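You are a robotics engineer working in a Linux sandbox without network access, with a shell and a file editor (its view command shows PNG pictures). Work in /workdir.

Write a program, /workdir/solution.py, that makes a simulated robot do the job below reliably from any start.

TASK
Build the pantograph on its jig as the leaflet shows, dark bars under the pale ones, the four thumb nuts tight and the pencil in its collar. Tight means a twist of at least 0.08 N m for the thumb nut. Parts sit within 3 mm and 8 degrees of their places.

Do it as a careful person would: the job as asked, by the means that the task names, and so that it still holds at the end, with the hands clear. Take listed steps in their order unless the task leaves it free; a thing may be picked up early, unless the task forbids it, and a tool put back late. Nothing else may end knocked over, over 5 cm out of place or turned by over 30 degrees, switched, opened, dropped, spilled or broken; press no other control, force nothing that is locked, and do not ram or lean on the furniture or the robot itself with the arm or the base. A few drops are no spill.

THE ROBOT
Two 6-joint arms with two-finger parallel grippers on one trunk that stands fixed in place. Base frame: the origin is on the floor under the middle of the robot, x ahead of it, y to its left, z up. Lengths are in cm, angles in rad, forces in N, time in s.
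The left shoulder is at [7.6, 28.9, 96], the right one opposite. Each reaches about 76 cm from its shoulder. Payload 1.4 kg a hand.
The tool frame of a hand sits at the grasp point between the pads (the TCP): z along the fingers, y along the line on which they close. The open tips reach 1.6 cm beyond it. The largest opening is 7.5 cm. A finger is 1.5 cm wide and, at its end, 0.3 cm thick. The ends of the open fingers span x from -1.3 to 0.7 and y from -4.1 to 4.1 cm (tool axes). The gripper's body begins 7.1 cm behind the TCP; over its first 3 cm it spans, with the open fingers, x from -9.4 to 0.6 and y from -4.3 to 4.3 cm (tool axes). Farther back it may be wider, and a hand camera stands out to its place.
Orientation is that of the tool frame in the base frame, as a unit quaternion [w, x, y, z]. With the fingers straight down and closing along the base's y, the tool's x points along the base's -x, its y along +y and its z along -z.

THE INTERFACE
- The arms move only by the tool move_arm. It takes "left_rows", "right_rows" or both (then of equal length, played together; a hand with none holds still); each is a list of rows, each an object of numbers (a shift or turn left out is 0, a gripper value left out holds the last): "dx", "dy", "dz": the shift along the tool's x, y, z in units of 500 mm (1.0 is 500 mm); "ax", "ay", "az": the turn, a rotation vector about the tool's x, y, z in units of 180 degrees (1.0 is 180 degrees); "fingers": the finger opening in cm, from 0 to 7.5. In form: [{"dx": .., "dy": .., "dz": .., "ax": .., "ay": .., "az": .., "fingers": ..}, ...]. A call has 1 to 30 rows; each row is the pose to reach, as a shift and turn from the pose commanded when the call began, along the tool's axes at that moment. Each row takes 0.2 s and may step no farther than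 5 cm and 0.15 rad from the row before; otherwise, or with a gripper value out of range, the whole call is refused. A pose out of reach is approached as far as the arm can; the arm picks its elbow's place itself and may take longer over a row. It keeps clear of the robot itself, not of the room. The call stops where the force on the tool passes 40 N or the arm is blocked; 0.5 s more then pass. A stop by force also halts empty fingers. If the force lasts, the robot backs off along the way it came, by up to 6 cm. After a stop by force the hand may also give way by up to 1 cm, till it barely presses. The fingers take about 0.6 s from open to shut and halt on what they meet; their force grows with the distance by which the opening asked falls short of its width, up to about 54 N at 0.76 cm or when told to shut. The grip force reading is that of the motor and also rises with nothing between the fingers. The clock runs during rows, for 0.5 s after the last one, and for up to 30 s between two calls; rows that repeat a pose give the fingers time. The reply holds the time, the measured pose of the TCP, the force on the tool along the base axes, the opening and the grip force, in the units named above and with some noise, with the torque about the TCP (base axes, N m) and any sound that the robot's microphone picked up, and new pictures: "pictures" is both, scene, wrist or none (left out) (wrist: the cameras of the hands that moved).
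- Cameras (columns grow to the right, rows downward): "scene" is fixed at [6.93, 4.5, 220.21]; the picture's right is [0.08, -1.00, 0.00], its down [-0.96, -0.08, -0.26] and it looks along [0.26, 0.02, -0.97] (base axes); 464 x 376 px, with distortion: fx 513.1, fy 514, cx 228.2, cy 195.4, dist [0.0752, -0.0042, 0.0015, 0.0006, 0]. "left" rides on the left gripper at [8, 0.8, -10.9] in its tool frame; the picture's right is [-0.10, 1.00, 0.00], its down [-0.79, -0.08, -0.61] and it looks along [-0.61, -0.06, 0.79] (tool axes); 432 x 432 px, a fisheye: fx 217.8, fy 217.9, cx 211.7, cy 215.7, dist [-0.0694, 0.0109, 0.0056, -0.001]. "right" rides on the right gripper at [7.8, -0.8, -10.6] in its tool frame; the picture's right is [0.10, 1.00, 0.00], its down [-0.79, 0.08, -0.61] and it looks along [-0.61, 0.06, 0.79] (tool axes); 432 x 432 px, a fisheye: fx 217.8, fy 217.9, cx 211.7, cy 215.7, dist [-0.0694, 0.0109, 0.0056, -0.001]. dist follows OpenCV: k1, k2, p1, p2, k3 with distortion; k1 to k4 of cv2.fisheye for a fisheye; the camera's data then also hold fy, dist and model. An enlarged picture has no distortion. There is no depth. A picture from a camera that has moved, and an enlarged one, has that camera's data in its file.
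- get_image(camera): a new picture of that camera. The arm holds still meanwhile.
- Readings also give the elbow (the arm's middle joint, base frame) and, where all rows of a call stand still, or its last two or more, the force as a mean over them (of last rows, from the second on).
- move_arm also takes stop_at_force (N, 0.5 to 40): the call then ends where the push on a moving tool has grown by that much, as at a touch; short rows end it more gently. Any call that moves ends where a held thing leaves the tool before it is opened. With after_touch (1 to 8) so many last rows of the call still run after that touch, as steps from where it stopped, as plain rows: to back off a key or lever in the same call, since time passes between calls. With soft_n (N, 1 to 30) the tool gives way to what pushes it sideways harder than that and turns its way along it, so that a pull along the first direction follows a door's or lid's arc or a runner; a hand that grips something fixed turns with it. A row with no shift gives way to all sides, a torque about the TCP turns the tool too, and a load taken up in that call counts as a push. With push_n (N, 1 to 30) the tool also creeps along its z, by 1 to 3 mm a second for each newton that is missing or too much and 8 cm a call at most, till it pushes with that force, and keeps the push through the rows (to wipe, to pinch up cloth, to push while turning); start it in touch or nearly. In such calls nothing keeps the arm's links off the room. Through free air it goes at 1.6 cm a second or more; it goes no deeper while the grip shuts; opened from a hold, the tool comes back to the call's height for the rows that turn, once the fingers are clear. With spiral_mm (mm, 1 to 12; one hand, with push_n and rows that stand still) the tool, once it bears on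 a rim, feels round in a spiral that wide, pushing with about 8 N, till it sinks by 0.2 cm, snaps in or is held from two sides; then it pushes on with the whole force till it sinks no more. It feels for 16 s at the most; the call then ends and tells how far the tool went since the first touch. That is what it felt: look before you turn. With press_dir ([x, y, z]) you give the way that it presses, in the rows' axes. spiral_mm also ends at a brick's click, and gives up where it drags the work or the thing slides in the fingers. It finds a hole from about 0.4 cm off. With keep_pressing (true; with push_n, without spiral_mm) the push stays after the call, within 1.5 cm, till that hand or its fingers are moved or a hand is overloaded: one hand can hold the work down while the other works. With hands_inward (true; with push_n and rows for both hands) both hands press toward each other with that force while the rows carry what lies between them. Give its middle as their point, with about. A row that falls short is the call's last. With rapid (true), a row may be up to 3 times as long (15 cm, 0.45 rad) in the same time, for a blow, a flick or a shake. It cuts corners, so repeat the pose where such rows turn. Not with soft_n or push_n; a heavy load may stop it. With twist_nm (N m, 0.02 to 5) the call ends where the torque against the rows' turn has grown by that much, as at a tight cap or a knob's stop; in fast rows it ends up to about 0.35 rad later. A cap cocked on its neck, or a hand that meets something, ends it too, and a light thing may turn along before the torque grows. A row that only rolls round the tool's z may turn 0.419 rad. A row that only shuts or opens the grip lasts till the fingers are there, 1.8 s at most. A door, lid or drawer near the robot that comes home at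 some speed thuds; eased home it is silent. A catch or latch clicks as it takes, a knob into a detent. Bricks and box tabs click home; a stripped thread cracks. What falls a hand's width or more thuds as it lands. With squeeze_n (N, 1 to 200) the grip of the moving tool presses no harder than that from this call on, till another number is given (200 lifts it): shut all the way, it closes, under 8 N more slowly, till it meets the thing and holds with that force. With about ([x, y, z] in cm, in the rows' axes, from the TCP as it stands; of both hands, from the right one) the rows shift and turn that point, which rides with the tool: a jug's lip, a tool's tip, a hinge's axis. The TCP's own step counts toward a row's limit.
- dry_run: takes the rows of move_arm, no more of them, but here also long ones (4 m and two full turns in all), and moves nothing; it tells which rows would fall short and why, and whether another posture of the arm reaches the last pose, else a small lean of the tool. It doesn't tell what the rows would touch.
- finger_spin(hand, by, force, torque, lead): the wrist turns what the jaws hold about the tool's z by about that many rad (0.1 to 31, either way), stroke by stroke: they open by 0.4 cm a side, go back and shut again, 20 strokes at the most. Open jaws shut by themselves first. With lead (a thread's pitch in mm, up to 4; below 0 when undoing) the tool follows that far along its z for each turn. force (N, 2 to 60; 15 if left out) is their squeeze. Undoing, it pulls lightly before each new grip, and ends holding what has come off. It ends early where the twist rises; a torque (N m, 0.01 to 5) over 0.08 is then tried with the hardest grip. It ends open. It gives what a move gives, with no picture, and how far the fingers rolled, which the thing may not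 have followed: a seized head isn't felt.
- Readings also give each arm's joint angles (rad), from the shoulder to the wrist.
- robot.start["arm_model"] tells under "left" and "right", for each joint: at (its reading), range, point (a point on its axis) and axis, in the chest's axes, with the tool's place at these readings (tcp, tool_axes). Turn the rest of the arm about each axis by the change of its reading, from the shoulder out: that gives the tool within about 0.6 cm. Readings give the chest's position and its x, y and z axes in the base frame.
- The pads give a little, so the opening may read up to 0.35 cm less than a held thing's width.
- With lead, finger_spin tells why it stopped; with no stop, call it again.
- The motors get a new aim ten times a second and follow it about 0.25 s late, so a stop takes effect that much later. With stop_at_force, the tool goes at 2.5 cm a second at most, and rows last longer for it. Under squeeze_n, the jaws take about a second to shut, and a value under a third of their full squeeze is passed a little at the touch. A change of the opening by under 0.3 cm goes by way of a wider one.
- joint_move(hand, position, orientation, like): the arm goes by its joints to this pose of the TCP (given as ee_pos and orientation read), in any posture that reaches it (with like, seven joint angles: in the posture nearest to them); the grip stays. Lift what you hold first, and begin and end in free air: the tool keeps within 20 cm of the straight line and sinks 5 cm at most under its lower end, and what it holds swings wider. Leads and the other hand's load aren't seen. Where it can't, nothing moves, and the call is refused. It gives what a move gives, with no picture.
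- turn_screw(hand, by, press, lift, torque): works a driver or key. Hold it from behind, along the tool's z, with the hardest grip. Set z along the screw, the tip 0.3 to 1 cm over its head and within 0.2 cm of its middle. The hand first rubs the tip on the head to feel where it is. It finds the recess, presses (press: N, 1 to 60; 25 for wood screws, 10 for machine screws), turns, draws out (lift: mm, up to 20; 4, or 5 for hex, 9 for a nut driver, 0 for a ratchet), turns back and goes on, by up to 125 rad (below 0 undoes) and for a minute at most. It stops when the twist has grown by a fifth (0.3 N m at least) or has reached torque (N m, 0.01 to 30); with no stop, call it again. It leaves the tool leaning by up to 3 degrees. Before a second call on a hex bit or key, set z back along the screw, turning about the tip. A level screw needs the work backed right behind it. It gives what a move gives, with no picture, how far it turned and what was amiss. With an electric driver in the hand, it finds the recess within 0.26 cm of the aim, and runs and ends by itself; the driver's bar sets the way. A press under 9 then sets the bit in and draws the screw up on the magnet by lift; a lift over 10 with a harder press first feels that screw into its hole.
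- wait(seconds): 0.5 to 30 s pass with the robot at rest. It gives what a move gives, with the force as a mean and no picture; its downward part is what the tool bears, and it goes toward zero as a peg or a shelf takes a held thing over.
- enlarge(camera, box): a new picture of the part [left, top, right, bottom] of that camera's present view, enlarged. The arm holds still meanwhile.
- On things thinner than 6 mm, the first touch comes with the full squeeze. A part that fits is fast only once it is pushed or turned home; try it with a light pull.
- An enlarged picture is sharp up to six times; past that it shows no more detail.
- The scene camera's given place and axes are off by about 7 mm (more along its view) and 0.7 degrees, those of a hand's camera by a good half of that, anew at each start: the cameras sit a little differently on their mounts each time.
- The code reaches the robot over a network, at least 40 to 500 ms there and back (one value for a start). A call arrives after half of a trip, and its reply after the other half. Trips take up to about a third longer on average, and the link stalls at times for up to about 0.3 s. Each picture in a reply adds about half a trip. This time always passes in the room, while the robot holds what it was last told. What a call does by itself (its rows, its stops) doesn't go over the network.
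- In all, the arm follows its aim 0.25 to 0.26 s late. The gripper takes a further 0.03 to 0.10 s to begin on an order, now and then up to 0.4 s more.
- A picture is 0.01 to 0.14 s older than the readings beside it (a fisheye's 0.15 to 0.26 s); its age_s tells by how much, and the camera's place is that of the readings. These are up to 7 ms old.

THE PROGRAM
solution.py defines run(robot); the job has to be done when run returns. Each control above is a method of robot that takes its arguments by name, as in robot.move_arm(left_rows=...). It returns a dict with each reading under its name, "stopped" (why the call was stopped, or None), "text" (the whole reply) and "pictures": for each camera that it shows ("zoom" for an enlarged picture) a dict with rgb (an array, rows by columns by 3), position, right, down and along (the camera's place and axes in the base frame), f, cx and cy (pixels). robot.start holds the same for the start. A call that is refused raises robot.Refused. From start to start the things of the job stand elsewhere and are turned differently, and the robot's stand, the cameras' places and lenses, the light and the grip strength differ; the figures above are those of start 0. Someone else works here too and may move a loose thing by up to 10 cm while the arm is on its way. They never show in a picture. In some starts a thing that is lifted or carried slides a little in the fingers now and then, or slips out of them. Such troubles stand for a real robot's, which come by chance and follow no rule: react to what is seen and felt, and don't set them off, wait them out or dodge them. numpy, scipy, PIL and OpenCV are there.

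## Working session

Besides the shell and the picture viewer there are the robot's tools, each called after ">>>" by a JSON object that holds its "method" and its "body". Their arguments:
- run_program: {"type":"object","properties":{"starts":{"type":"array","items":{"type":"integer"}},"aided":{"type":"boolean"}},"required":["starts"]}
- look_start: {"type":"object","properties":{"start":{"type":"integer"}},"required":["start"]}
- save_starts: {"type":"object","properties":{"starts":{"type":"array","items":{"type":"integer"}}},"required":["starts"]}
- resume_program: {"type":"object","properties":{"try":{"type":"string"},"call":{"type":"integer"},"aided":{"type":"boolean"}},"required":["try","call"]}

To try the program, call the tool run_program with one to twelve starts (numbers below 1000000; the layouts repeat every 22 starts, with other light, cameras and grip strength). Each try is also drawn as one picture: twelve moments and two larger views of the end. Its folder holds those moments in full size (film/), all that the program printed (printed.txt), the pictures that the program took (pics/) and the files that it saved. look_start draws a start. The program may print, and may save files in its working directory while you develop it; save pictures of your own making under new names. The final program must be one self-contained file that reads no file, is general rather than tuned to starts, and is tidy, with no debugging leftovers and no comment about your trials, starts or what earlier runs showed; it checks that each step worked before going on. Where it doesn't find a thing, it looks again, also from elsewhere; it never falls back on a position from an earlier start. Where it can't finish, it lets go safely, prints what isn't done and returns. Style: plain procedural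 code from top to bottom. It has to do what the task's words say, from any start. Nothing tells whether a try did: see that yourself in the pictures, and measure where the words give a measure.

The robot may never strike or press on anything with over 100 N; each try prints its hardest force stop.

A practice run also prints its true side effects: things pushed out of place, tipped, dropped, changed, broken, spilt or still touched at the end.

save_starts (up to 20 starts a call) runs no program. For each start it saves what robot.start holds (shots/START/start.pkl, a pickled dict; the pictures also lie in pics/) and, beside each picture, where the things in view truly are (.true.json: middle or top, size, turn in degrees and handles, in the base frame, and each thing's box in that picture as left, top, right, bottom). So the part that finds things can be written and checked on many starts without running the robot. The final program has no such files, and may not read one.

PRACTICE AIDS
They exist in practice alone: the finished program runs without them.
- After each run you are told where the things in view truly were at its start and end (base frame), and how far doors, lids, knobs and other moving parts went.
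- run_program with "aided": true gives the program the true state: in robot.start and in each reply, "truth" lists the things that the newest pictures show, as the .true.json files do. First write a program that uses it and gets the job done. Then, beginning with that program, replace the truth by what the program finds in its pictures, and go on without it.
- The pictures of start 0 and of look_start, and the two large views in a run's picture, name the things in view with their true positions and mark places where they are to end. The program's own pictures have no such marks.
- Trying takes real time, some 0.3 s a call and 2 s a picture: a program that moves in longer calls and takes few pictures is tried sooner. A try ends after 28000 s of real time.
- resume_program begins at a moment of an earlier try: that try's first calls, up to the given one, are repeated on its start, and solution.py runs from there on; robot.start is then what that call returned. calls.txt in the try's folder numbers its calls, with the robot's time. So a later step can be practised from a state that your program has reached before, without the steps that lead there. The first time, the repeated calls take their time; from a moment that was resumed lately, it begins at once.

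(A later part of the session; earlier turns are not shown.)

```bash
cd /workdir && cat src/55_find.py src/60_plan.py
```

```text
# ---------------------------------------------------------------- finding things

GRID, CORNER, CELLS = 0.25, np.array([5.0, -85.0]), (320, 680)    # a map of the table, seen from above
PLACES = CORNER + GRID * np.moveaxis(np.indices(CELLS), 0, 2)

# How things look from above: their material, and the length, width and height of the patch that it makes.
PATCHES = {"jig": ("wood", 37, 23, BOARD), "long dark bar": ("dark", 24.9, 2, BAR), "long pale bar": ("wood", 24.9, 2, BAR),
           "short dark bar": ("dark", 13.7, 2, BAR), "short pale bar": ("wood", 13.7, 2, BAR),
           "pencil in block": ("red", 4, 0.8, 6.5), "pencil": ("red", 7, 0.7, 0.4),
           "post": ("black", 2.6, 1.8, 1.1), "nut": ("brass", 2, 2, 1.0)}
LOOKOUTS = [(0, 0), (0, -28), (0, 28), (-14, -12), (-14, 12), (12, -14), (12, 14), (-14, -36), (12, -36), (-14, 40), (12, 40)]


def map_cells(points):
    return tuple(np.clip(np.round((points[..., :2] - CORNER) / GRID), 0, np.subtract(CELLS, 1)).astype(int).T)


def paint(image, corners, value):
    """Fills the convex outline of some places on a map."""
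    cv2.fillConvexPoly(image, cv2.convexHull(np.round((corners[:, 1::-1] - CORNER[::-1]) / GRID).astype(np.int32)), value)


def disc(radius):
    return cv2.getStructuringElement(cv2.MORPH_ELLIPSE, (2 * round(radius / GRID) + 1,) * 2)


def onto_level(eye, points, level):
    """Where the lines of sight through some points meet a level."""
    return eye + (points - eye) * (eye[2] - level) / np.maximum(eye[2] - points[..., 2:], 0.3)


def ramp(x, nothing, full):
    return np.clip((x - nothing) / (full - nothing), 0, 1)


def from_above(hand, level):
    """Maps of the materials that a hand's camera sees, and of how well it sees each place past the known things."""
    pic, camera = picture(hand), where(hand + " camera")
    eye = camera[:3, 3]
    pixels = project(pic, apply(inv(camera), np.dstack([PLACES, np.full(CELLS, level)])))
    slant = np.arctan2(norm(PLACES - eye[:2], axis=2), eye[2] - level)
    covered = np.zeros(CELLS, np.uint8)
    for name in filter(shape_of, things):
        for body in shape_of(name)["solids"][name == "jig":]:
            paint(covered, onto_level(eye, apply(where(name), body["corners"]), level), 1)
    weight = in_picture(pic, pixels) * ramp(slant, 1.15, 0.7) * (cv2.dilate(covered, disc(0.4)) == 0)
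    logs = np.log(sample(pic["rgb"], pixels) + 10.0)
    seen = logs[in_picture(pic, pixels) & (slant < 1.45)]
    if len(seen) < 100:
        return dict.fromkeys(("table", *(patch[0] for patch in PATCHES.values())), 0 * weight), 0 * weight
    lightest = seen[seen[:, 2] > np.percentile(seen[:, 2], 97) - 0.3]
    unclipped = lightest[lightest[:, 0] <= max(np.log(255), np.percentile(lightest[:, 0], 10))]
    red, green, blue = np.moveaxis(logs - np.median(unclipped, 0), 2, 0)
    light, warmth, yellow = (red + green + blue) / 3, red - blue, 2 * green - red - blue
    return dict(table=ramp(warmth, 0.25, 0.12) * ramp(light, -0.65, -0.45),
                wood=ramp(warmth, 0.12, 0.25) * ramp(red, -0.8, -0.5) * ramp(yellow, -0.15, -0.03),
                dark=ramp(warmth, 0.1, 0.25) * ramp(light, -0.3, -0.5) * ramp(yellow, 0.05, -0.08),
                black=ramp(light, -0.55, -1.0) * ramp(warmth, 0.4, 0.2),
                brass=ramp(warmth, 0.55, 0.8) * ramp(yellow, -0.05, 0.15),
                red=ramp(warmth, 0.3, 0.6) * ramp(yellow, -0.22, -0.4)), weight


def patches(hand, kind):
    """Places on the lines of sight to patches that look like a thing, with their directions; the best first."""
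    material, length, width, height = PATCHES[kind]
    level = TABLE + height + (kind in BARS)
    maps, weight = from_above(hand, level)
    image = (maps[material] * (weight > 0)).astype(np.float32)
    rim = 2.0 if kind == "jig" else 1.0
    size = round((np.hypot(length, width) / 2 + 1.5 * rim) / GRID)
    x, y = np.mgrid[-size:size + 1, -size:size + 1] * GRID
    yaws = np.linspace(0, np.pi, int(min(2 * length, 45)), endpoint=False)
    scores = []
    for yaw in yaws:
        out = np.maximum(abs(x * np.cos(yaw) + y * np.sin(yaw)) - length / 2, abs(y * np.cos(yaw) - x * np.sin(yaw)) - width / 2)
        inside, around = out <= 0, (out > 0.2) & (out < rim)
        scores.append(cv2.filter2D(image, -1, inside / inside.sum() - 1.5 * around / around.sum()))
    best, found = np.max(scores, 0), []
    best[np.min([norm(PLACES - arm["base"][:2, 3], axis=2) for arm in arms.values()], 0) > 76] = 0
    while best.max() > 0.3 and len(found) < (6 if kind in ("post", "nut") else 3):
        at = np.unravel_index(best.argmax(), CELLS)
        found.append((np.r_[PLACES[at], level], yaws[np.argmax([score[at] for score in scores])]))
        best[norm(PLACES - PLACES[at], axis=2) < max(2.4, width / 2, length * (material == "red"))] = 0
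    return found


def on_board(places, margin=0.0):
    return (abs(apply(inv(where("jig")), places)[..., :2]) < np.subtract([18.5, 11.5], margin)).all()


def guesses(kind, eye, place, yaw):
    """The poses that a thing may have if it makes a patch at a place, and the doubt about each."""
    height = PATCHES[kind][3]
    if kind == "jig" or kind in BARS:
        doubt = spread(50, 50, 0.01, 0.05, 0.05, 5) if kind == "jig" else spread(50, 50, 1, 1, 1, 3)
        turns = (0, np.pi) if kind in ("jig", "long pale bar") else (0,)
        return [(upright(place - [0, 0, height], yaw + turn), doubt) for turn in turns]
    level = TABLE + BOARD * on_board(onto_level(eye, place, TABLE + BOARD + height))
    foot = onto_level(eye, place, level + height) - [0, 0, height]
    poses = []
    for rest in RESTS[kind]:
        turns = range(0, 360, 30) if abs(rest[2, 2]) < 0.5 else (0, 30, 60) if kind == "post" else (0,)
        poses += [upright(foot, yaw + np.radians(turn)) @ rest for turn in turns]
    return [(T, along_axes(T, spread(50, 50, 0.02, 0.2, 0.2, 10))) for T in poses]


def suppose(hand, name, kind, T, doubt):
    """Puts a thing into the belief, on the line of sight from a hand's camera."""
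    put(name, kind, None, T, doubt)
    frame = where(name, hand + " camera")
    view = unit(frame[:3, 3]) @ frame[:3, :3]
    across = 1.5 if kind == "jig" else 0.3 if kind in ("post", "nut") else 0.6
    tell(name, hand + " camera", frame, block_diag(np.eye(3) * across ** 2 + np.outer(view, view) * 1e3, np.eye(3) * 10))


def identify(hand, name, kind, place, yaw):
    """Takes a close look at a patch and, if it is the thing, keeps that in the belief."""
    options = guesses(kind, where(hand + " camera")[:3, 3], place, yaw)
    earlier = things.get(name)
    suppose(hand, name, kind, *options[0])
    pics, shares = pictures_of(hand, name), []
    for option in options:
        suppose(hand, name, kind, *option)
        shares.append(match(hand, name, pics)[0] - 0.05 * (option[0][2, 2] < 0.5))
    suppose(hand, name, kind, *options[np.argmax(shares)])
    if max(shares) > 0.45 and observe(hand, name, pics, (0,)):
        return True
    if earlier:
        put(name, kind, None, earlier["pose"], spread(1, 1, 0.01, 0.05, 0.05, 2))
    else:
        del things[name]
    return False


def missing():
    """The parts that aren't known to be anywhere, as pairs of a name and a kind."""
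    parts = [(bar, bar) for bar in sorted(BARS)] + [("pencil", "pencil in block"), ("pencil", "pencil")]
    parts += [(f"{kind} {k}", kind) for kind in ("post", "nut") for k in range(len(SOCKETS))]
    return [(name, kind) for name, kind in parts if name not in things]


def discover(hand):
    """Looks for all missing parts in a hand's view."""
    for kind in dict.fromkeys(kind for _, kind in missing()):
        for place, yaw in patches(hand, kind):
            name = next((name for name, other in missing() if other == kind), None)
            tries = sum(other == kind and norm(place - spot) < 2 for other, spot in cell["rejected"])
            if name is None or tries > 1:
                continue
            if not identify(hand, name, kind, place, yaw):
                cell["rejected"].append((kind, place))
            elif kind == "pencil in block":
                put("block", "block", name, pose(), spread(0.1, 0.1, 0.01, 0.1, 0.1, 0.1))
                hand_over("block", None, 0)
                things[name]["kind"] = "pencil"
                hand_over(name, None, spread(0.05, 0.05, 0.03, 1, 1, 0), raised(where(name), 0.5))


def overlook(place, hand=None):
    """Brings the camera of the nearer hand to where it sees the table round a place. Gives the hand."""
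    hand = hand or min(HANDS, key=lambda hand: norm(place - arms[hand]["base"][:2, 3]))
    base = arms[hand]["base"][:2, 3]
    away = np.clip(place, [25, -60], [70, 60]) - base
    tip = base + unit(away) * np.clip(norm(away) - 6, 26, 48)
    park(other(hand))
    travel(hand, pinch([*tip, TABLE + 19], np.arctan2(away[1], away[0]), 0.3), None if arms[hand]["holds"] else 7.5)
    return hand


def find_jig(near):
    for offset, by in itertools.product(LOOKOUTS[:5], (None, *HANDS)):
        if by is None or offset == (0, 0):
            hand = overlook(near + offset, by)
            if any(identify(hand, "jig", "jig", place, yaw) for place, yaw in patches(hand, "jig")):
                return hand
    raise Mishap("the jig isn't to be seen")


def search(near, found):
    """Looks over the table from one place after another till found() holds."""
    cell["rejected"].clear()
    for offset in LOOKOUTS:
        if found():
            break
        hand = overlook(near + offset)
        look_round(hand)
        discover(hand)


# ---------------------------------------------------------------- planning

TILTS = np.radians([0, 8, 16, 22, 28, 33, 38, 42, 46, -15])


def relief(without, margin, farthest=0.0):
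    """The heights of all that stands about, widened by a margin; the leaflet is a slope behind the work."""
    bodies = [apply(where(name), body["corners"]) for name, thing in things.items()
              if thing["kind"] in SHAPES and name not in without and thing["carrier"] not in arms
              for body in SHAPES[thing["kind"]]["solids"]]
    heights = np.full(CELLS, TABLE, np.float32)
    for corners in sorted(bodies, key=lambda corners: corners[:, 2].max()):
        paint(heights, corners, corners[:, 2].max())
    foot = max(where("jig")[0, 3] + 15 if "jig" in things else 0, farthest + 2.5)
    return np.maximum(cv2.dilate(heights, disc(margin)), TABLE + 2.5 * (PLACES[..., 0] - foot))


@functools.cache
def hand_points(opening):
    """Points on the fingers, and a little outside the gripper's body and its camera."""
    points = [(x, side * (opening / 2 + y), z) for side in (-1, 1) for z in np.arange(1.55, -6.5, -0.5)
              for x in np.linspace(0.55 + 0.1 * (1.55 - z), -0.75 - 1.15 * (1.55 - z), int(7 - 2 * z))
              for y in (0, 0.25 + 0.3 * (1.55 - z))]
    points += box(np.arange(-10, 1.6, 0.7), np.arange(-5.25, 5.3, 0.7), [-5.8])
    points += box(np.arange(1.5, 7, 0.7), np.arange(-2.1, 2.2, 0.7), [-9.5])
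    points += box(np.arange(7, 10.6, 0.7), np.arange(-2.1, 2.2, 0.7), [-9.8, -13])
    points = np.array(points + box([-12, -4], [-4, 4], [-14, -22]))
    return points[points[:, 0] + points[:, 2] < np.where(points[:, 2] < -9, -0.6, 9)]


def headroom(points, heights):
    return (points[:, 2] - heights[map_cells(points)]).min()


def pinch(tip, yaw, tilt):
    """The tool's pose with the fingertips at a place, leaning back by tilt from straight down."""
    x = -0.1 + 0.65 * np.clip(tilt / 0.7, -1, 1)
    lowest = ((0.55 if tilt > 0 else -0.75) - x) * np.sin(tilt)
    return upright(np.add(tip, [0, 0, lowest]), yaw) @ pose(rotation([0, np.pi - tilt, 0])) @ shift(-x, 0, -1.6)


def backed(hand, T, height, back=None):
    """A pose raised, and drawn a little toward the arm's base."""
    away = T[:2, 3] - arms[hand]["base"][:2, 3]
    back = height * np.clip((norm(away) - 35) / 80, 0, 0.3) if back is None else back
    return shift(*(-back * unit(away)), height) @ T


def turns_of(kind):
    """The turns that leave a part looking the same."""
    count = {"post": 4, "nut": 24, "pencil": 24, "long pale bar": 1}.get(kind, 2)
    return [upright((0, 0, 0), 2 * np.pi * k / count) for k in range(count)]


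def grips_of(kind, rests):
    """Poses of the tool in a part's frame, for a part that is upright or rests in one of these ways."""
    if kind in BARS:
        places = (0, -2.5, 2.5) if "short" in kind else (-8.4, -5.6, -2.8, 2.8, 5.6, 8.4)
        yaws = (0, np.pi) if kind == "long pale bar" else (0,)
        return [pinch((x, 0, 0.06), yaw, tilt) for x in places for yaw in yaws for tilt in TILTS]
    height = {"post": 1.25, "nut": 0.35, "pencil": 6.0}[kind]
    grips = [pinch((0, 0, height), 0, tilt) for tilt in TILTS]
    grips += [pinch((-0.35 * (kind == "nut"), 0, height), 0, tilt) for tilt in np.radians([49, 52, 58])]
    place = {"post": (0.5, 0, 0.3), "nut": (0, 0, 0.25), "pencil": (1, 0, 0.06)}[kind]
    return grips + [inv(rest) @ pinch(place, yaw, tilt) for rest in rests if rest[2, 2] < 0.5
                    for yaw in (0, np.pi) for tilt in np.radians([-40, -32, 0, 20, 35, 50])]


def stance_cost(hand, T, opening, maps):
    """How awkward a pose of the tool is; endless if it is out of reach or the hand would hit something."""
    if T[2, 2] > -0.4 or norm(T[:2, 3] - arms[hand]["base"][:2, 3]) > 76:
        return np.inf
    q = joints_for(hand, T)
    if leeway(q) < -0.05:
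        return np.inf
    spare = min(leeway(q), leeway(joints_for(hand, backed(hand, T, 8))))
    points = apply(T, hand_points(opening))
    room = headroom(points, maps[0])
    if spare < -0.05 or room < -0.3:
        return np.inf
    return (1.5 * lean(T) ** 2 + 0.4 * q[5] ** 2 + 1.5 * (q[4] - np.pi / 2) ** 2 + 20 * max(0.3 - spare, 0) ** 2
            + 1.5 * (headroom(points, maps[1]) < -0.05) + 15 * (spare < 0) + 30 * (room < -0.05))


def surroundings(name, T):
    return [relief([name], margin, T[0, 3]) for margin in (0.25, 1.0)]


def best_stance(hand, kind, T, grip, maps):
    """The cost of holding a part in a pose with a grip, and the turn of the part that suits best."""
    return min(((stance_cost(hand, T @ turn @ grip, WIDTHS[kind] + 1.4, maps), turn) for turn in turns_of(kind)),
               key=lambda option: option[0])


def stances(kind, grips, T, maps):
    """For each hand and grip, the cost of holding a part in a pose, and the turn of the part that suits best."""
    costs, turns = zip(*[best_stance(hand, kind, T, grip, maps) for hand in HANDS for grip in grips])
    return np.array(costs), turns


def resting_places(name, rests):
    """Yields poses in which a part can be laid on the bare table or board, the handiest for both arms first."""
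    kind, heights = things[name]["kind"], relief([name], 1.5)
    votes, views = cell["table"]
    bare = cv2.erode((votes > 0.5 * views + 0.1).astype(np.uint8), disc(1.0)) > 0
    outline = SHAPES[kind]["edges"][::5, :3]
    sockets = apply(where("jig"), [[*POINTS[socket], 0] for socket in SOCKETS])
    options = [(np.hypot(x - 6, abs(y) + 30) + 6 * abs(np.cos(yaw)) * (kind in BARS), x, y, yaw, k)
               for x in range(20, 60) for y in range(-36, 37, 2) for k, rest in enumerate(rests)
               for yaw in np.radians(range(0, 360 // len(turns_of(kind)), 15) if abs(rest[2, 2]) > 0.5 else range(0, 360, 30))]
    taken = []
    for _, x, y, yaw, k in sorted(options):
        points = apply(upright((x, y, 0), yaw) @ rests[k], outline)
        under, board = map_cells(points), on_board(points, 1.5)
        clear = norm(sockets[:, None, :2] - points[:, :2], axis=2).min() > 2.5 if board else bare[under].all()
        if clear and heights[under].max() < TABLE + BOARD * board + 0.15:
            key = np.array([x, y, 8 * yaw, 9 * k])
            if all(norm(key - earlier) >= 3 for earlier in taken):
                taken.append(key)
                yield upright((x, y, TABLE + BOARD * board), yaw) @ rests[k]


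def plan_move(name, goal):
    """The hand and grip to take a part with, and where to set it down for another grip if that serves better."""
    kind, start = things[name]["kind"], where(name)
    rests = [rest for rest in RESTS[kind] if rest[2, 2] > start[2, 2] - 0.8]
    grips = grips_of(kind, rests)
    options = list(itertools.product(HANDS, range(len(grips))))
    extra = np.array([0.02 * grips[k][0, 3] ** 2 + 1.5 * cell["used"].get((name, hand, k), 0) for hand, k in options])
    at_start, turns = stances(kind, grips, start, surroundings(name, start))
    at_goal = stances(kind, grips, goal, surroundings(name, goal))[0] + [6 * lean(grips[k]) ** 2 for _, k in options]
    places, maps = resting_places(name, rests), surroundings(name, pose())
    stops, between, onward = [None], np.zeros((0, len(options))), at_goal[None]
    for enough in (4, 15, 15, 30, 30, 30) if np.isfinite(at_start.min()) and np.isfinite(at_goal.min()) else ():
        if (at_start + extra + onward).min() < enough:
            break
        for T in itertools.islice(places, 14 * len(rests)):
            stops.append(T)
            between = np.vstack([between, stances(kind, grips, T, maps)[0]])
        for _ in range(4):
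            from_stop = 2 + (between + extra + onward.min(0)).min(1)
            onward = np.vstack([at_goal, between + from_stop[:, None]])
    costs = at_start + extra + onward
    stop, option = np.unravel_index(costs.argmin(), costs.shape)
    hand, k = options[option]
    return dict(cost=costs.min(), name=name, hand=hand, grip=turns[option] @ grips[k], stop=stops[stop], key=(name, hand, k))


def travel(hand, T, fingers=None):
    """Takes the tool to a pose in free air, no higher over the things between than is safe."""
    arm, start = arms[hand], where(hand)
    points = hand_points(4.0)
    if arm["holds"]:
        points = np.r_[points, apply(where(arm["holds"], hand), shape_of(arm["holds"])["edges"][::3, :3])]
    heights = relief([], 2.0, max(apply(U, points[points[:, 2] > 0])[:, 0].max() for U in (start, T)))
    routes = []
    for rise, back in itertools.product((0, 2, 4, 7, 10, 14), (0, 2, 6, 12)):
        top = max(start[2, 3], T[2, 3]) + rise
        vias = [backed(hand, U, top - U[2, 3], back * (norm(U[:2, 3] - arm["base"][:2, 3]) > 30 + back)) for U in (start, T)]
        a, b = (joints_for(hand, via) for via in vias)
        swing = list(np.linspace(a, b, 2 + int(abs(b - a).max() / 0.08)))
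        room = min(headroom(apply(tool_at(hand, q, np.zeros(6)), points), heights) for q in swing)
        cost = rise + 0.5 * back + 100 * max(1.5 - room, 0) + 1e4 * max(-min(leeway(a), leeway(b)), 0)
        routes.append((cost, vias, swing))
    _, vias, swing = min(routes, key=lambda route: route[0])
    path = [arm["joints"]]
    for q in straight(hand, start, vias[0], 3) + swing[1:-1] + straight(hand, vias[1], vias[1], 3) + straight(hand, vias[1], T, 3):
        if abs(q - path[-1]).max() > 0.01:
            path.append(q)
    follow(hand, path + [joints_for(hand, T)] * (len(path) == 1), fingers)


def parking(hand):
    """A pose up and out to a hand's own side."""
    side = 1 if hand == "left" else -1
    return pinch(arms[hand]["base"][:3, 3] + [18, 10 * side, -2], 0.4 * side, 0)


def park(hand):
    if norm(difference(parking(hand), where(hand))[:3]) > 4:
        travel(hand, parking(hand))


def other(hand):
    return HANDS[1 - HANDS.index(hand)]
```

```bash
cd /workdir && cat src/70_work.py src/90_run.py
```

```text
# ---------------------------------------------------------------- picking and placing

def grips_well(hand, kind):
    return -0.45 < arms[hand]["opening"] - WIDTHS[kind] < 0.15


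def keep_in_sight(hand, name):
    if not look_at(hand, name):
        forget(name)
        raise Mishap(name + " isn't where it was")


def pick(hand, name, grip):
    kind = things[name]["kind"]
    park(other(hand))
    travel(hand, backed(hand, where(name) @ grip, 8), WIDTHS[kind] + 1.5)
    look_round(hand)
    keep_in_sight(hand, name)
    expect(np.isfinite(stance_cost(hand, where(name) @ grip, WIDTHS[kind] + 1.4, surroundings(name, where(name)))),
           name + " can't be taken this way")
    glide(hand, raised(where(name) @ grip, {"post": 3.6, "pencil": 3.0}.get(kind, 2.2)))
    keep_in_sight(hand, name)
    glide(hand, raised(where(name) @ grip, 0.1), step=0.7)
    look_at(hand, name)
    home_in(hand, where(name) @ grip, (0, 0, 1.2), (0.18, 0.18, 0.12, 2, 2, 3), tries=4)
    shut(hand, 200)
    expect(grips_well(hand, kind), name + " isn't in the fingers")
    hand_over(name, hand, at_pads(name, hand, spread(0.07, 0.3, 0.04, 3, 0.7, 5)))
    tell(name, hand, inv(grip), at_pads(name, hand, spread(9, 0.06, 9, 0.7, 90, 1)))
    arms[hand].update(holds=name, tries=0)
    glide(hand, raised(where(hand), 5 if kind == "pencil" else 3), step=1.0, touching=True)
    expect(arms[hand]["opening"] > 0.25, name + " has slipped out")
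    look_at(hand, name)


def withdraw(hand):
    glide(hand, raised(where(hand), 2), backed(hand, where(hand), 5))
    look_round(hand)


def let_go(hand):
    release(hand, WIDTHS[things[arms[hand]["holds"]]["kind"]] + 1.4)
    arms[hand]["holds"] = None


def lay_down(hand, place=None):
    """Sets down what a hand holds at a place or, if that doesn't suit, wherever there is room."""
    name = arms[hand]["holds"]
    kind, maps = things[name]["kind"], surroundings(name, pose())
    for T in itertools.chain([] if place is None else [place], itertools.islice(resting_places(name, RESTS[kind][:2]), 150)):
        cost, turn = best_stance(hand, kind, T, where(hand, name), maps)
        if cost < (np.inf if T is place else 15):
            break
    else:
        raise Mishap("no room to set down " + name)
    T = T @ turn
    travel(hand, backed(hand, T @ where(hand, name), 4))
    look_round(hand)
    look_at(hand, name)
    glide(hand, raised(T @ where(hand, name), 1.0))
    glide(hand, raised(T @ where(hand, name), -0.3), step=0.4, touching=True)
    hand_over(name, None, along_axes(T, spread(0.1, 0.1, 0.2, 3, 3, 2)))
    tell(name, None, T, along_axes(T, spread(9, 9, 0.02, 0.2, 0.2, 90)))
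    let_go(hand)
    withdraw(hand)
    keep_in_sight(hand, name)


# ---------------------------------------------------------------- mounting

def seat_of(kind, points):
    """A part's place on the jig; for a nut, where it rests on its thread."""
    a, b = POINTS[points[0]], POINTS[points[-1]]
    heights = {"post": SOCKET_FLOOR, "nut": NUT_LOOSE, "pencil": BOARD}
    height = heights.get(kind, SOCKET_FLOOR + BLOCK + BAR * ("pale" in kind))
    return upright([*(a + b) / 2, height], np.arctan2(*(b - a)[::-1]))


def off_seat(name, points):
    """How far, at the most, a part is beside and above its seat."""
    kind = things[name]["kind"]
    holes = np.array([[(k - (len(points) - 1) / 2) * PITCH, 0, 0] for k in range(len(points))])
    T, seat = where(name, "jig"), seat_of(kind, points)
    off = apply(T, holes * np.sign(T[:3, 0] @ seat[:3, 0])) - apply(seat, holes)
    return norm(off[:, :2], axis=1).max(), off[:, 2].max()


def studs_under(kind, points):
    return [] if kind == "post" else [cell["mounted"]["post", (point,)] for point in points if point in SOCKETS]


def entry(kind, points, seat):
    """The pose of a part where it just begins to go into its seat (a pose on the jig), or over its studs."""
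    T = where("jig") @ seat
    if kind == "post":
        return raised(T, BOARD - SOCKET_FLOOR - 0.03)
    if kind == "pencil":
        return pose(T[:3, :3], apply(where("long pale bar"), (PITCH, 0, 1.5)))
    tops = np.array([apply(where(post), (0, 0, STUD)) for post in studs_under(kind, points)])
    places = apply(where("jig"), [[*POINTS[point], 0] for point in points if point in SOCKETS])
    a, b = tops[-1] - tops[0], places[-1] - places[0]
    turn = np.arctan2(np.cross(b, a)[2], a @ b)
    return upright(tops.mean(0), turn) @ shift(*-places.mean(0)[:2], -T[2, 3]) @ T


def insert(hand, name, points, seat):
    """Brings a held part into its seat; where it meets an edge, it is rocked, or lifted and set in anew."""
    kind, studs = things[name]["kind"], studs_under(things[name]["kind"], points)
    tolerance, above, stages, play = {
        "post": ((0.06, 0.06, 0.15, 1.5, 1.5, 2), 0.45, (0,), 0.3),
        "nut": ((0.06, 0.06, 0.15, 1.5, 1.5, 20), 0.35, (0,), 0.2),
        "pencil": ((0.1, 0.1, 0.2, 1, 1, 20), 0.9, (2.2, 0.6), 0.4)}.get(
        kind, ((0.05, 0.05, 0.15, 1.0, 1.0, 0.45), 0.4, (1.0, 0), 0.4))
    middle = np.mean([POINTS[point] for point in points if point in SOCKETS or kind == "pencil"], 0)
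    middle = apply(inv(seat), [*middle, seat[2, 3]])
    socket = points[0] if kind == "post" else None

    def goal(aside=(0, 0)):
        away = seat_place - arms[hand]["base"][:2, 3]
        return shift(*(aside[0] * unit(away) + aside[1] * unit(away)[::-1] * [-1, 1]), 0) @ entry(kind, points, seat) @ where(hand, name)

    def sinks(aside, height):
        depth = entry(kind, points, seat)[2, 3] - (where("jig") @ seat)[2, 3] - height
        glide(hand, raised(goal(aside), -depth - 0.35), step=0.3, touching=True)
        say('stage', height, np.round(off_seat(name, points), 2), state(hand))
        if off_seat(name, points)[1] > height + 0.7 * play:
            rock(hand)
        if height == stages[-1]:
            loosen("jig", 0.02 * stray("jig"))
            look_round(hand)
            if kind in BARS:
                look_at(hand, name)
        beside, over = off_seat(name, points)
        say('sunk', height, np.round([beside, over], 2), state(hand), truth_near(kind, where(name)[:3, 3]))
        return beside < 0.45 and over < height + play

    seat_place = (where("jig") @ seat)[:2, 3]
    travel(hand, backed(hand, goal(), 3.5))
    loosen(name, 0.04 * stray(name))
    expect(look_round(hand, socket), "the jig isn't where it was")
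    expect(look_at(hand, name), name + " has moved in the fingers")
    for post in studs:
        loosen(post, spread(0.02, 0.02, 0.01, 0.5, 0.5, 1))
        look_at(hand, post, strays=(0,))
    if kind == "pencil":
        observe(hand, "long pale bar", close_up(hand, entry(kind, points, seat)[:3, 3], 4), (0,))
    for aside in ((0, 0), (-0.05, 0), (0.1, 0), (0, 0.1), (0, -0.1), (-0.15, 0)):
        expect(leeway(joints_for(hand, goal())) > -0.08, "the seat is out of reach with this grip")
        glide(hand, raised(goal(aside), above + 1.0))
        glide(hand, raised(goal(aside), above + 0.1), step=0.5)
        look_round(hand, socket)
        look_at(hand, name)
        for _ in range(3):
            before = arms[hand]["aim"]
            home_in(hand, goal(aside), apply(where(name, hand), middle), tolerance, above, 5)
            if before is arms[hand]["aim"]:
                break
            look_round(hand)
        lower_by_shoulder(hand, apply(where(name), middle)[2] - entry(kind, points, seat)[2, 3] + 0.3)
        say('lowered', aside, difference(where(name), entry(kind, points, seat)), state(hand))
        if all(sinks(aside, height) for height in stages):
            return
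        glide(hand, raised(where(hand), goal()[2, 3] + above + 1.0 - where(hand)[2, 3]), step=0.5, touching=True)
    raise Mishap(name + " doesn't go in")


def confirm(hand, step):
    """Checks, if need be from further places, that a mounted part sits in its seat; if not, it counts as loose."""
    name, seen = cell["mounted"][step], False
    place = (where("jig") @ seat_of(*step))[:2, 3]
    for offset in (None, (0, 0), (-6, 14), (-6, -14)):
        if offset:
            hand = overlook(place + offset)
            look_round(hand)
        if look_at(hand, name):
            seen = True
            beside, over = off_seat(name, step[1])
            say('confirm', name, np.round([beside, over], 2), truth_near(step[0], where(name)[:3, 3]))
            if beside < 0.45 and over < 0.4:
                return hand
    del cell["mounted"][step]
    if seen:
        hand_over(name, None, stray(name) / 4)
    else:
        forget(name)
    raise Mishap(name + " isn't in its seat")


def mount(step):
    """Takes a part one move further toward its seat."""
    kind, points = step
    seat = seat_of(kind, points)
    hand = next((hand for hand in HANDS if arms[hand]["holds"]), None)
    if hand is None:
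        def loose():
            return [name for name, thing in things.items() if thing["kind"] == kind and thing["carrier"] is None]

        search(where("jig")[:2, 3], loose)
        expect(loose(), f"no {kind} is to be seen")
        plan = min((plan_move(name, where("jig") @ seat) for name in loose()), key=lambda plan: plan["cost"])
        say('PLAN', step, plan['key'], round(plan['cost'], 1), 'tilt', np.degrees(lean(where(plan['name']) @ plan['grip'])).round(), plan['grip'][:3, 3], None if plan['stop'] is None else untwist(plan['stop']))
        expect(np.isfinite(plan["cost"]), f"no {kind} can be brought to its seat")
        cell["used"][plan["key"]] = cell["used"].get(plan["key"], 0) + 1
        hand = plan["hand"]
        pick(hand, plan["name"], plan["grip"])
        if plan["stop"] is not None:
            return lay_down(hand, plan["stop"])
    name, place = arms[hand]["holds"], where("jig") @ seat
    park(other(hand))
    cost, turn = best_stance(hand, kind, place, where(hand, name), surroundings(name, place))
    arms[hand]["tries"] += 1
    if things[name]["kind"] != kind or not np.isfinite(cost) or (arms[hand]["tries"] > 2 and kind != "pencil"):
        return lay_down(hand)
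    insert(hand, name, points, seat @ turn)
    let_go(hand)
    doubts = {"post": spread(0.04, 0.04, 0.01, 0.2, 0.2, 1.5), "nut": spread(0.06, 0.06, 0.05, 1, 1, 1),
              "pencil": spread(0.12, 0.12, 0.05, 1.5, 1.5, 1)}
    put(name, kind, "jig", seat @ turn, doubts.get(kind, spread(0.06, 0.06, 0.03, 0.5, 0.2, 0.3)))
    cell["mounted"][step] = name
    withdraw(hand)
    confirm(hand, step)


# ---------------------------------------------------------------- the nuts

def stroke_plan(name, post):
    """The hand, its tilt and the first and last yaw of the longest stroke that it can turn a nut by."""
    place = where(name)[:2, 3]
    maps = [relief([name, post], 0.5)] * 2
    strokes = []
    for hand, tilt in itertools.product(HANDS, TILTS):
        away = place - arms[hand]["base"][:2, 3]
        yaws = np.arctan2(away[1], away[0]) + np.radians(np.arange(120, -121, -4))
        poses = [pinch([*place, TABLE + NUT_TIGHT + 0.35], yaw, tilt) for yaw in yaws]
        free = [stance_cost(hand, T, 4.4, maps) < 15 and leeway(joints_for(hand, T) - [0, 0, 0.05, 0, 0, 0]) > 0.03
                for T in poses]
        for usable, run in itertools.groupby(zip(free, yaws), lambda pair: pair[0]):
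            run = [yaw for _, yaw in run]
            if usable and len(run) > 5:
                strokes.append(((run[0] - run[-1]) * (1 - 0.8 * abs(tilt)), hand, tilt, run[0], run[-1]))
    expect(strokes, name + " can't be turned where it is")
    return max(strokes)[1:]


def tighten(step):
    """Turns a nut stroke by stroke till its twist has risen twice running, and sees that it is down on the bar."""
    name = cell["mounted"][step]
    hand, tilt, first, last = stroke_plan(name, studs_under(*step)[0])
    say('strokes', hand, np.degrees([tilt, first, last]))

    def at(yaw, height=0.0):
        return pinch([*where(name)[:2, 3], where("jig")[2, 3] + NUT_TIGHT + 0.55 + height], yaw, tilt)

    def swing(start, end, pace, dip, **options):
        yaws = np.linspace(start, end, 2 + int(abs(end - start) / pace))
        poses = [at(yaw, -dip * min(abs(yaw - start), 1)) for yaw in yaws]
        return follow(hand, [arms[hand]["joints"]] + through(hand, poses), rapid=True, **options)

    park(other(hand))
    travel(hand, backed(hand, at(first), 4), 4.4)
    expect(look_round(hand) and look_at(hand, name), name + " isn't to be seen on its post")
    glide(hand, at(first, 1.8), at(first, 0.1), step=0.8)
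    firm = 0
    for stroke in range(int(55 / (first - last)) + 3):
        if stroke % 5 == 0:
            look_round(hand)
            look_at(hand, name)
        home_in(hand, at(first), (0, 0, 1.2), (0.25, 0.25, 0.2, 2.5, 2.5, 20), tries=3)
        shut(hand, 20)
        expect(grips_well(hand, "nut"), name + " isn't between the fingers")
        reply = swing(first, max(last, first - 1.2) if firm else last, 0.22, 0.15, touching=True, twist_nm=0.16)
        firm = firm + 1 if reply["stopped"] or reply[hand + "_ft_torque"][2] > 0.17 else 0
        turned = (first - yaw_of(where(hand)[:, 1:]) + np.pi / 2 + 0.5) % (2 * np.pi) - 0.5
        say('turned', round(turned, 2), firm, where(name, 'jig')[2, 3].round(2), difference(where(hand), at(first - turned))[:3].round(2), state(hand), reply[hand + '_ft_torque'], reply[hand + '_finger_force'], truth_near('nut', where(name)[:3, 3]), truth_near('post', where(name)[:3, 3]))
        release(hand, 4.4)
        drop = np.clip(where(name, "jig")[2, 3] - NUT_TIGHT, 0, THREAD * max(turned, 0) / (2 * np.pi))
        hand_over(name, "jig", spread(0.015, 0.015, drop / 2, 0.3, 0.3, 0), raised(where(name), -drop))
        loosen("jig", 0.005 * stray("jig"))
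        if firm == 2:
            break
        swing(first - turned, first, 0.36, 0)
    withdraw(hand)
    confirm(hand, step)
    expect(firm == 2 and where(name, "jig")[2, 3] < NUT_TIGHT + 0.3, name + " isn't tight yet")
    cell["tight"].add(name)


# ---------------------------------------------------------------- the job

def calibrate(hand):
    """Looks at the fingers and the jig from three places, which tells the errors of an arm and its camera."""
    park(other(hand))
    away = where("jig")[:2, 3] - arms[hand]["base"][:2, 3]
    for reach, height, yaw, opening in ((-14, 18, 0, 6.0), (-8, 14, 0.7, 3.0), (-12, 13, -0.7, 4.5)):
        place = arms[hand]["base"][:2, 3] + unit(away) * np.clip(norm(away) + reach, 24, 56 + reach)
        travel(hand, pinch([*place, TABLE + height], np.arctan2(away[1], away[0]) + yaw, 0.2), opening)
        observe(hand, hand, close_up(hand, apply(where(hand), (0, 0, -1)), 2.5 + opening / 2), (0,))
        expect(look_round(hand) or look_at(hand, "jig") or yaw, "the jig isn't where it was")


def survey():
    for hand in HANDS:
        glide(hand, parking(hand), step=4)
    find_jig(np.array([48.0, 0.0]))
    for hand in HANDS:
        calibrate(hand)
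    search(where("jig")[:2, 3], lambda: not missing())


def clear_hands():
    """Sees what the hands still hold, and lifts them out of the work."""
    for hand, arm in arms.items():
        low = where(hand)[2, 3] < TABLE + 12
        if arm["holds"]:
            shut(hand, 200)
            if arm["opening"] < 0.25:
                forget(arm["holds"])
                arm["holds"] = None
        elif low:
            release(hand, min(arm["opening"] + 1.4, max(arm["opening"], 3.8)))
        if low:
            glide(hand, raised(where(hand), 3), backed(hand, where(hand), 7), touching=True)


def take_stock():
    """Checks from above where the jig is and that the uppermost parts on it are in place; seeks what was lost."""
    hand = overlook(where("jig")[:2, 3])
    if not look_at(hand, "jig"):
        hand = find_jig(where("jig")[:2, 3])
    for k, step in enumerate(STEPS):
        if step in cell["mounted"] and not any(set(step[1]) & set(later[1]) for later in STEPS[k + 1:] if later in cell["mounted"]):
            hand = confirm(hand, step)
    if "last seen" in cell:
        search(cell.pop("last seen"), lambda: not missing())


def undone():
    return [step for step in STEPS if step not in cell["mounted"]
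            or (step[0] == "nut" and cell["mounted"][step] not in cell["tight"])]


def attempt(action, *arguments):
    """Does something and tells whether it worked."""
    try:
        action(*arguments)
    except (Mishap, cell["robot"].Refused) as trouble:
        print("Trouble:", trouble)
        say("TROUBLE", trouble)
        return False
    return True


def build():
    tries = dict.fromkeys(STEPS, 0)
    while undone() and tries[undone()[0]] < 12:
        step = undone()[0]
        tries[step] += 1
        if not attempt(tighten if step in cell["mounted"] else mount, step) or not undone():
            any(attempt(clear_hands) and attempt(take_stock) for _ in range(4))


def run(robot):
    begin(robot)
    if any(attempt(survey) for _ in range(3)):
        build()
    for hand, arm in arms.items():
        if arm["holds"] and not attempt(lay_down, hand):
            attempt(clear_hands)
        attempt(park, hand)
    for kind, points in undone():
        print("Not done:", kind, "at", " and ".join(points))
```

```bash
cd /workdir && cat dev_tail.py e3.py mk.sh sy.sh ov.py lib.py ed.py
```

```text
# ================= DEV ONLY
import pickle, time, traceback, copy
np.set_printoptions(suppress=True, linewidth=220, precision=3)
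LOG = []
def say(*a): print(f"[{DEV['n']} {DEV['t']:.0f}s]", *a, file=open('say.txt', 'a'))
DEV = dict(n=0, t=0, truth=[])
class Proxy:
    def __init__(s, r): s._r = r; s.start = r.start; s.Refused = r.Refused
    def __getattr__(s, name):
        def f(**kw):
            r = getattr(s._r, name)(**kw); DEV['n'] += 1; DEV['t'] = r.get('t', DEV['t'])
            if r.get('truth'): DEV['truth'] = r['truth']
            for k, p in r['pictures'].items():
                p['id'] = f"{DEV['n']}_{k}"
            LOG.append(dict(k='call', n=DEV['n'], name=name, kw={k: (len(v) if 'rows' in k else v) for k, v in kw.items()}, r={k: v for k, v in r.items() if k != 'pictures'},
                            pics={p['id']: dict(p, rgb=cv2.imencode('.jpg', p['rgb'], [1, 97, cv2.IMWRITE_JPEG_SAMPLING_FACTOR, cv2.IMWRITE_JPEG_SAMPLING_FACTOR_444])[1]) for p in r['pictures'].values()}))
            if 'sound' in r['text'] or 'out of reach' in r['text']: say('NOTE', [x[:200] for x in r['text'].split('\n') if 'sound' in x or 'out of reach' in x])
            if r.get('stopped'): say('STOPPED', name, r['stopped'])
            return r
        return f
_match, _observe, _send, _home_in, _learn, _identify, _patches = match, observe, send, home_in, learn, identify, patches
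def match(hand, name, pics, moved=0.0):
    C = inv(where(hand + ' camera')); met, lesson = _match(hand, name, pics, moved); f = C @ where(name)
    scene = {o: (things[o]['kind'], arms[o]['opening'] if o in arms else None, C @ where(o)) for o in things if shape_of(o)}
    DEV.setdefault('m', []).append((lesson[0], dict(k='obs', n=DEV['n'], name=name, pics=[p.get('id') for p in pics], scene=scene, frame=f, doubt=lesson[1], found=f @ twist(lesson[2]), after=lesson[3], met=met, camera=inv(C))))
    return met, lesson
def learn(H, *a):
    DEV['H'] = H; _learn(H, *a)
def observe(hand, name, pics, *a, **k):
    DEV['m'] = []; seen = _observe(hand, name, pics, *a, **k)
    i = [j for j, m in enumerate(DEV['m']) if m[0] is DEV['H']][0] if seen else 0; l = DEV['m'][i][1]; v = untwist(inv(l['frame']) @ l['found']); l['T'] = where(name); LOG.append(l)
    say('  obs', hand[0], name, '' if seen else 'UNSEEN', 'STRAY%d' % i if i else '', 'met', np.round([m[1]['met'] for m in DEV['m']], 2), 'd', v[:3].round(2), np.degrees(v[3:]).round(1), f"chi {np.sqrt(v @ inv(l['doubt']) @ v):.1f} at", l['T'][:3, 3].round(2))
    return seen
def identify(hand, name, kind, place, yaw):
    DEV['m'] = ms = []; ok = _identify(hand, name, kind, place, yaw)
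    if not ok: LOG.append(max((m[1] for m in ms), key=lambda l: l['met']))
    say('ident', hand[0], name, '|', kind, ok, place.round(1), np.sort(np.round([m[1]['met'] for m in ms], 2))[::-1][:3], *([where(name)[:3, 3].round(1), np.degrees([yaw_of(where(name)), np.pi - lean(where(name))]).round()] if ok else []), truth_near(kind.replace(' in block', ' stub'), place))
    return ok
def patches(hand, kind):
    out = _patches(hand, kind)
    if DEV.get('snap') != DEV['t']: DEV['snap'] = DEV['t']; snap(hand)
    return out
def snap(hand=None):
    LOG.append(dict(k='snap', n=DEV['n'], hand=hand, things=copy.deepcopy(things), arms=copy.deepcopy(arms), pics={k: p['id'] for k, p in cell['pictures'].items()},
        cell={k: (v.astype(np.float16) if k == 'table' else copy.deepcopy(v)) for k, v in cell.items() if k not in ('robot', 'pictures')}))
_mount = mount
def mount(step):
    snap(); _mount(step)
def send(hand, aims, *a, **k):
    q0, a0 = arms[hand]['joints'], arms[hand]['aim']; r = _send(hand, aims, *a, **k)
    LOG.append(dict(k='send', n=DEV['n'], hand=hand, q0=q0, a0=a0, aims=aims, q=arms[hand]['joints'], T=where(hand), nudge=DEV.get('nudge'))); return r
def home_in(hand, goal, point, *a, **k):
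    n = DEV['n']; e0 = miss(hand, goal, point)[0]; DEV['nudge'] = True; out = _home_in(hand, goal, point, *a, **k); DEV['nudge'] = False; e = miss(hand, goal, point)[0]
    say('  home', hand, DEV['n'] - n, 'nudges', f'{out:.1f}', 'from', e0[:3].round(2), 'to', e[:3].round(2), np.degrees(e[3:]).round(1)); return out
def truth_near(word, place):
    c = [t for t in DEV['truth'] if word in t['name']]
    if not c: return None
    t = min(c, key=lambda t: norm(np.array(t['centre']) - place)); return t['centre'][:2], t['foot_top_z'], t['yaw'], t['tilt']
def state(h): return f"lag {np.degrees(arms[h]['aim'] - arms[h]['joints']).round(1)} F {arms[h]['force']} w {arms[h]['opening']}"
_run = run
def run(robot):
    t0 = time.time(); LOG.append(dict(k='start', n=0, start=robot.start))
    try: _run(Proxy(robot))
    except Exception: say(traceback.format_exc()); print(traceback.format_exc()[-600:])
    finally:
        say('wall', time.time() - t0, 'cpu', time.process_time())
        pickle.dump(LOG, open('log.pkl', 'wb'))


def build():
    snap()
    for step in STEPS[:1] + STEPS[7:9] + STEPS[12:]:
        for name, thing in list(things.items()):
            if thing['kind'] == step[0]:
                t = time.process_time(); plan = plan_move(name, where('jig') @ seat_of(*step)); say('PLAN', plan['key'], round(plan['cost'], 1), None if plan['stop'] is None else untwist(plan['stop']), round(time.process_time() - t, 1))
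    print(missing())
def undone(): return []
def park_not(hand): pass
#!/bin/bash
# mk.sh [extra files]: dev build
cd /workdir; cat src/*.py "$@" dev_tail.py > solution.py; python3 -c "import solution"
#!/bin/bash
# sy.sh run from to [pattern]
awk -v a=$2 -v b=$3 '{n=substr($1,2)+0; if(n>=a&&n<=b) print}' /workdir/runs/$1/say.txt | grep -E "${4:-.}" | sed 's/  */ /g; s/\[ /[/g; s/ \]/]/g; s/\b0\././g' | cut -c1-${W:-190}
# python3 ov.py run cols scale n1 n2 ... (n or n:name ; prefix r = raw)
from lib import *
import sys
def load_log(run):
    L=pickle.load(open(f'/workdir/runs/{run}/log.pkl','rb')); P={}
    for l in L:
        if l['k']=='call': P.update(l['pics'])
    return L,P
def dec(p): return dict(p,rgb=cv2.imdecode(p['rgb'],1))
def shp(kind,op): return hand_shape(round(op,2)) if kind=='hand' else SHAPES[kind]
def parts(l): return [(shp(*l['scene'][l['name']][:2]),pose())],[(shp(k,o),T) for n,(k,o,T) in l['scene'].items() if n!=l['name']]
def gam(im): return np.clip(255*(im/255.)**.7,0,255).astype(np.uint8)
if __name__=='__main__':
    cols=int(sys.argv[2]); sc=float(sys.argv[3]); ims=[]; L,P=load_log(sys.argv[1])
    for a in sys.argv[4:]:
        if 'start' in a: L,P=load_log(a); continue
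        raw=a[0]=='r'; n,_,nm=a.lstrip('r').partition(':'); n=int(n)
        ls=[l for l in L if l['k']=='obs' and l['n']==n and nm in l['name']]
        if raw or not ls:
            for k in P:
                if k.split('_')[0]==str(n): ims.append(label(cv2.resize(gam(dec(P[k])['rgb']),None,fx=sc,fy=sc,interpolation=cv2.INTER_CUBIC if sc>1 else cv2.INTER_AREA),k))
            continue
        l=ls[-1]; p=dec(P[l['pics'][-1]]); g,o=parts(l); p['rgb']=gam(p['rgb'])
        ims.append(label(overlay(p,l['found'],g,o,sc),f"{n} {l['name']} {l['met']:.2f}"))
    save('/workdir/tmp/a.png',tile(ims,cols))
import glob,os,pickle,json,time
os.environ['OPENBLAS_NUM_THREADS']='1'
from geo import load,save,tile,plot,read,rz
for f in sorted(glob.glob('/workdir/src/*.py')): exec(compile(open(f).read(),f,'exec'))
def overlay(pic,frame,group,others,sc=1.5,im=None,col=(0,255,255)):
    if im is None: im=cv2.resize(pic['rgb'],None,fx=sc,fy=sc,interpolation=cv2.INTER_CUBIC)
    E=visible_edges([pic],frame,group,others)
    for p in project(pic,apply(frame,E[:,:3])): cv2.circle(im,tuple((((p+.5)*sc-.5)*16).astype(int).tolist()),8,col,-1,cv2.LINE_AA,4)
    return im
def label(im,t): cv2.putText(im,str(t),(2,12),0,.45,(0,0,0),3); cv2.putText(im,str(t),(2,12),0,.45,(0,255,0)); return im
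def true_pose(t): return upright([*t['centre'][:2],t['foot_top_z'][0]],np.radians(t['yaw']))
def sub(path,*pairs):
    s=open(path).read()
    for a,b in zip(pairs[::2],pairs[1::2]):
        assert s.count(a)==1,(s.count(a),a)
        s=s.replace(a,b)
    open(path,'w').write(s)
def fn(path,name,new):
    """replace a top-level function"""
    import re
    s=open(path).read(); m=re.search(r'^def '+name+r'\(.*?(?=^\n\n\S|\Z)',s,re.S|re.M); assert m,name
    s=s[:m.start()]+(new.strip('\n')+'\n' if new else '')+s[m.end()+(0 if new else 2):]; open(path,'w').write(s)
```

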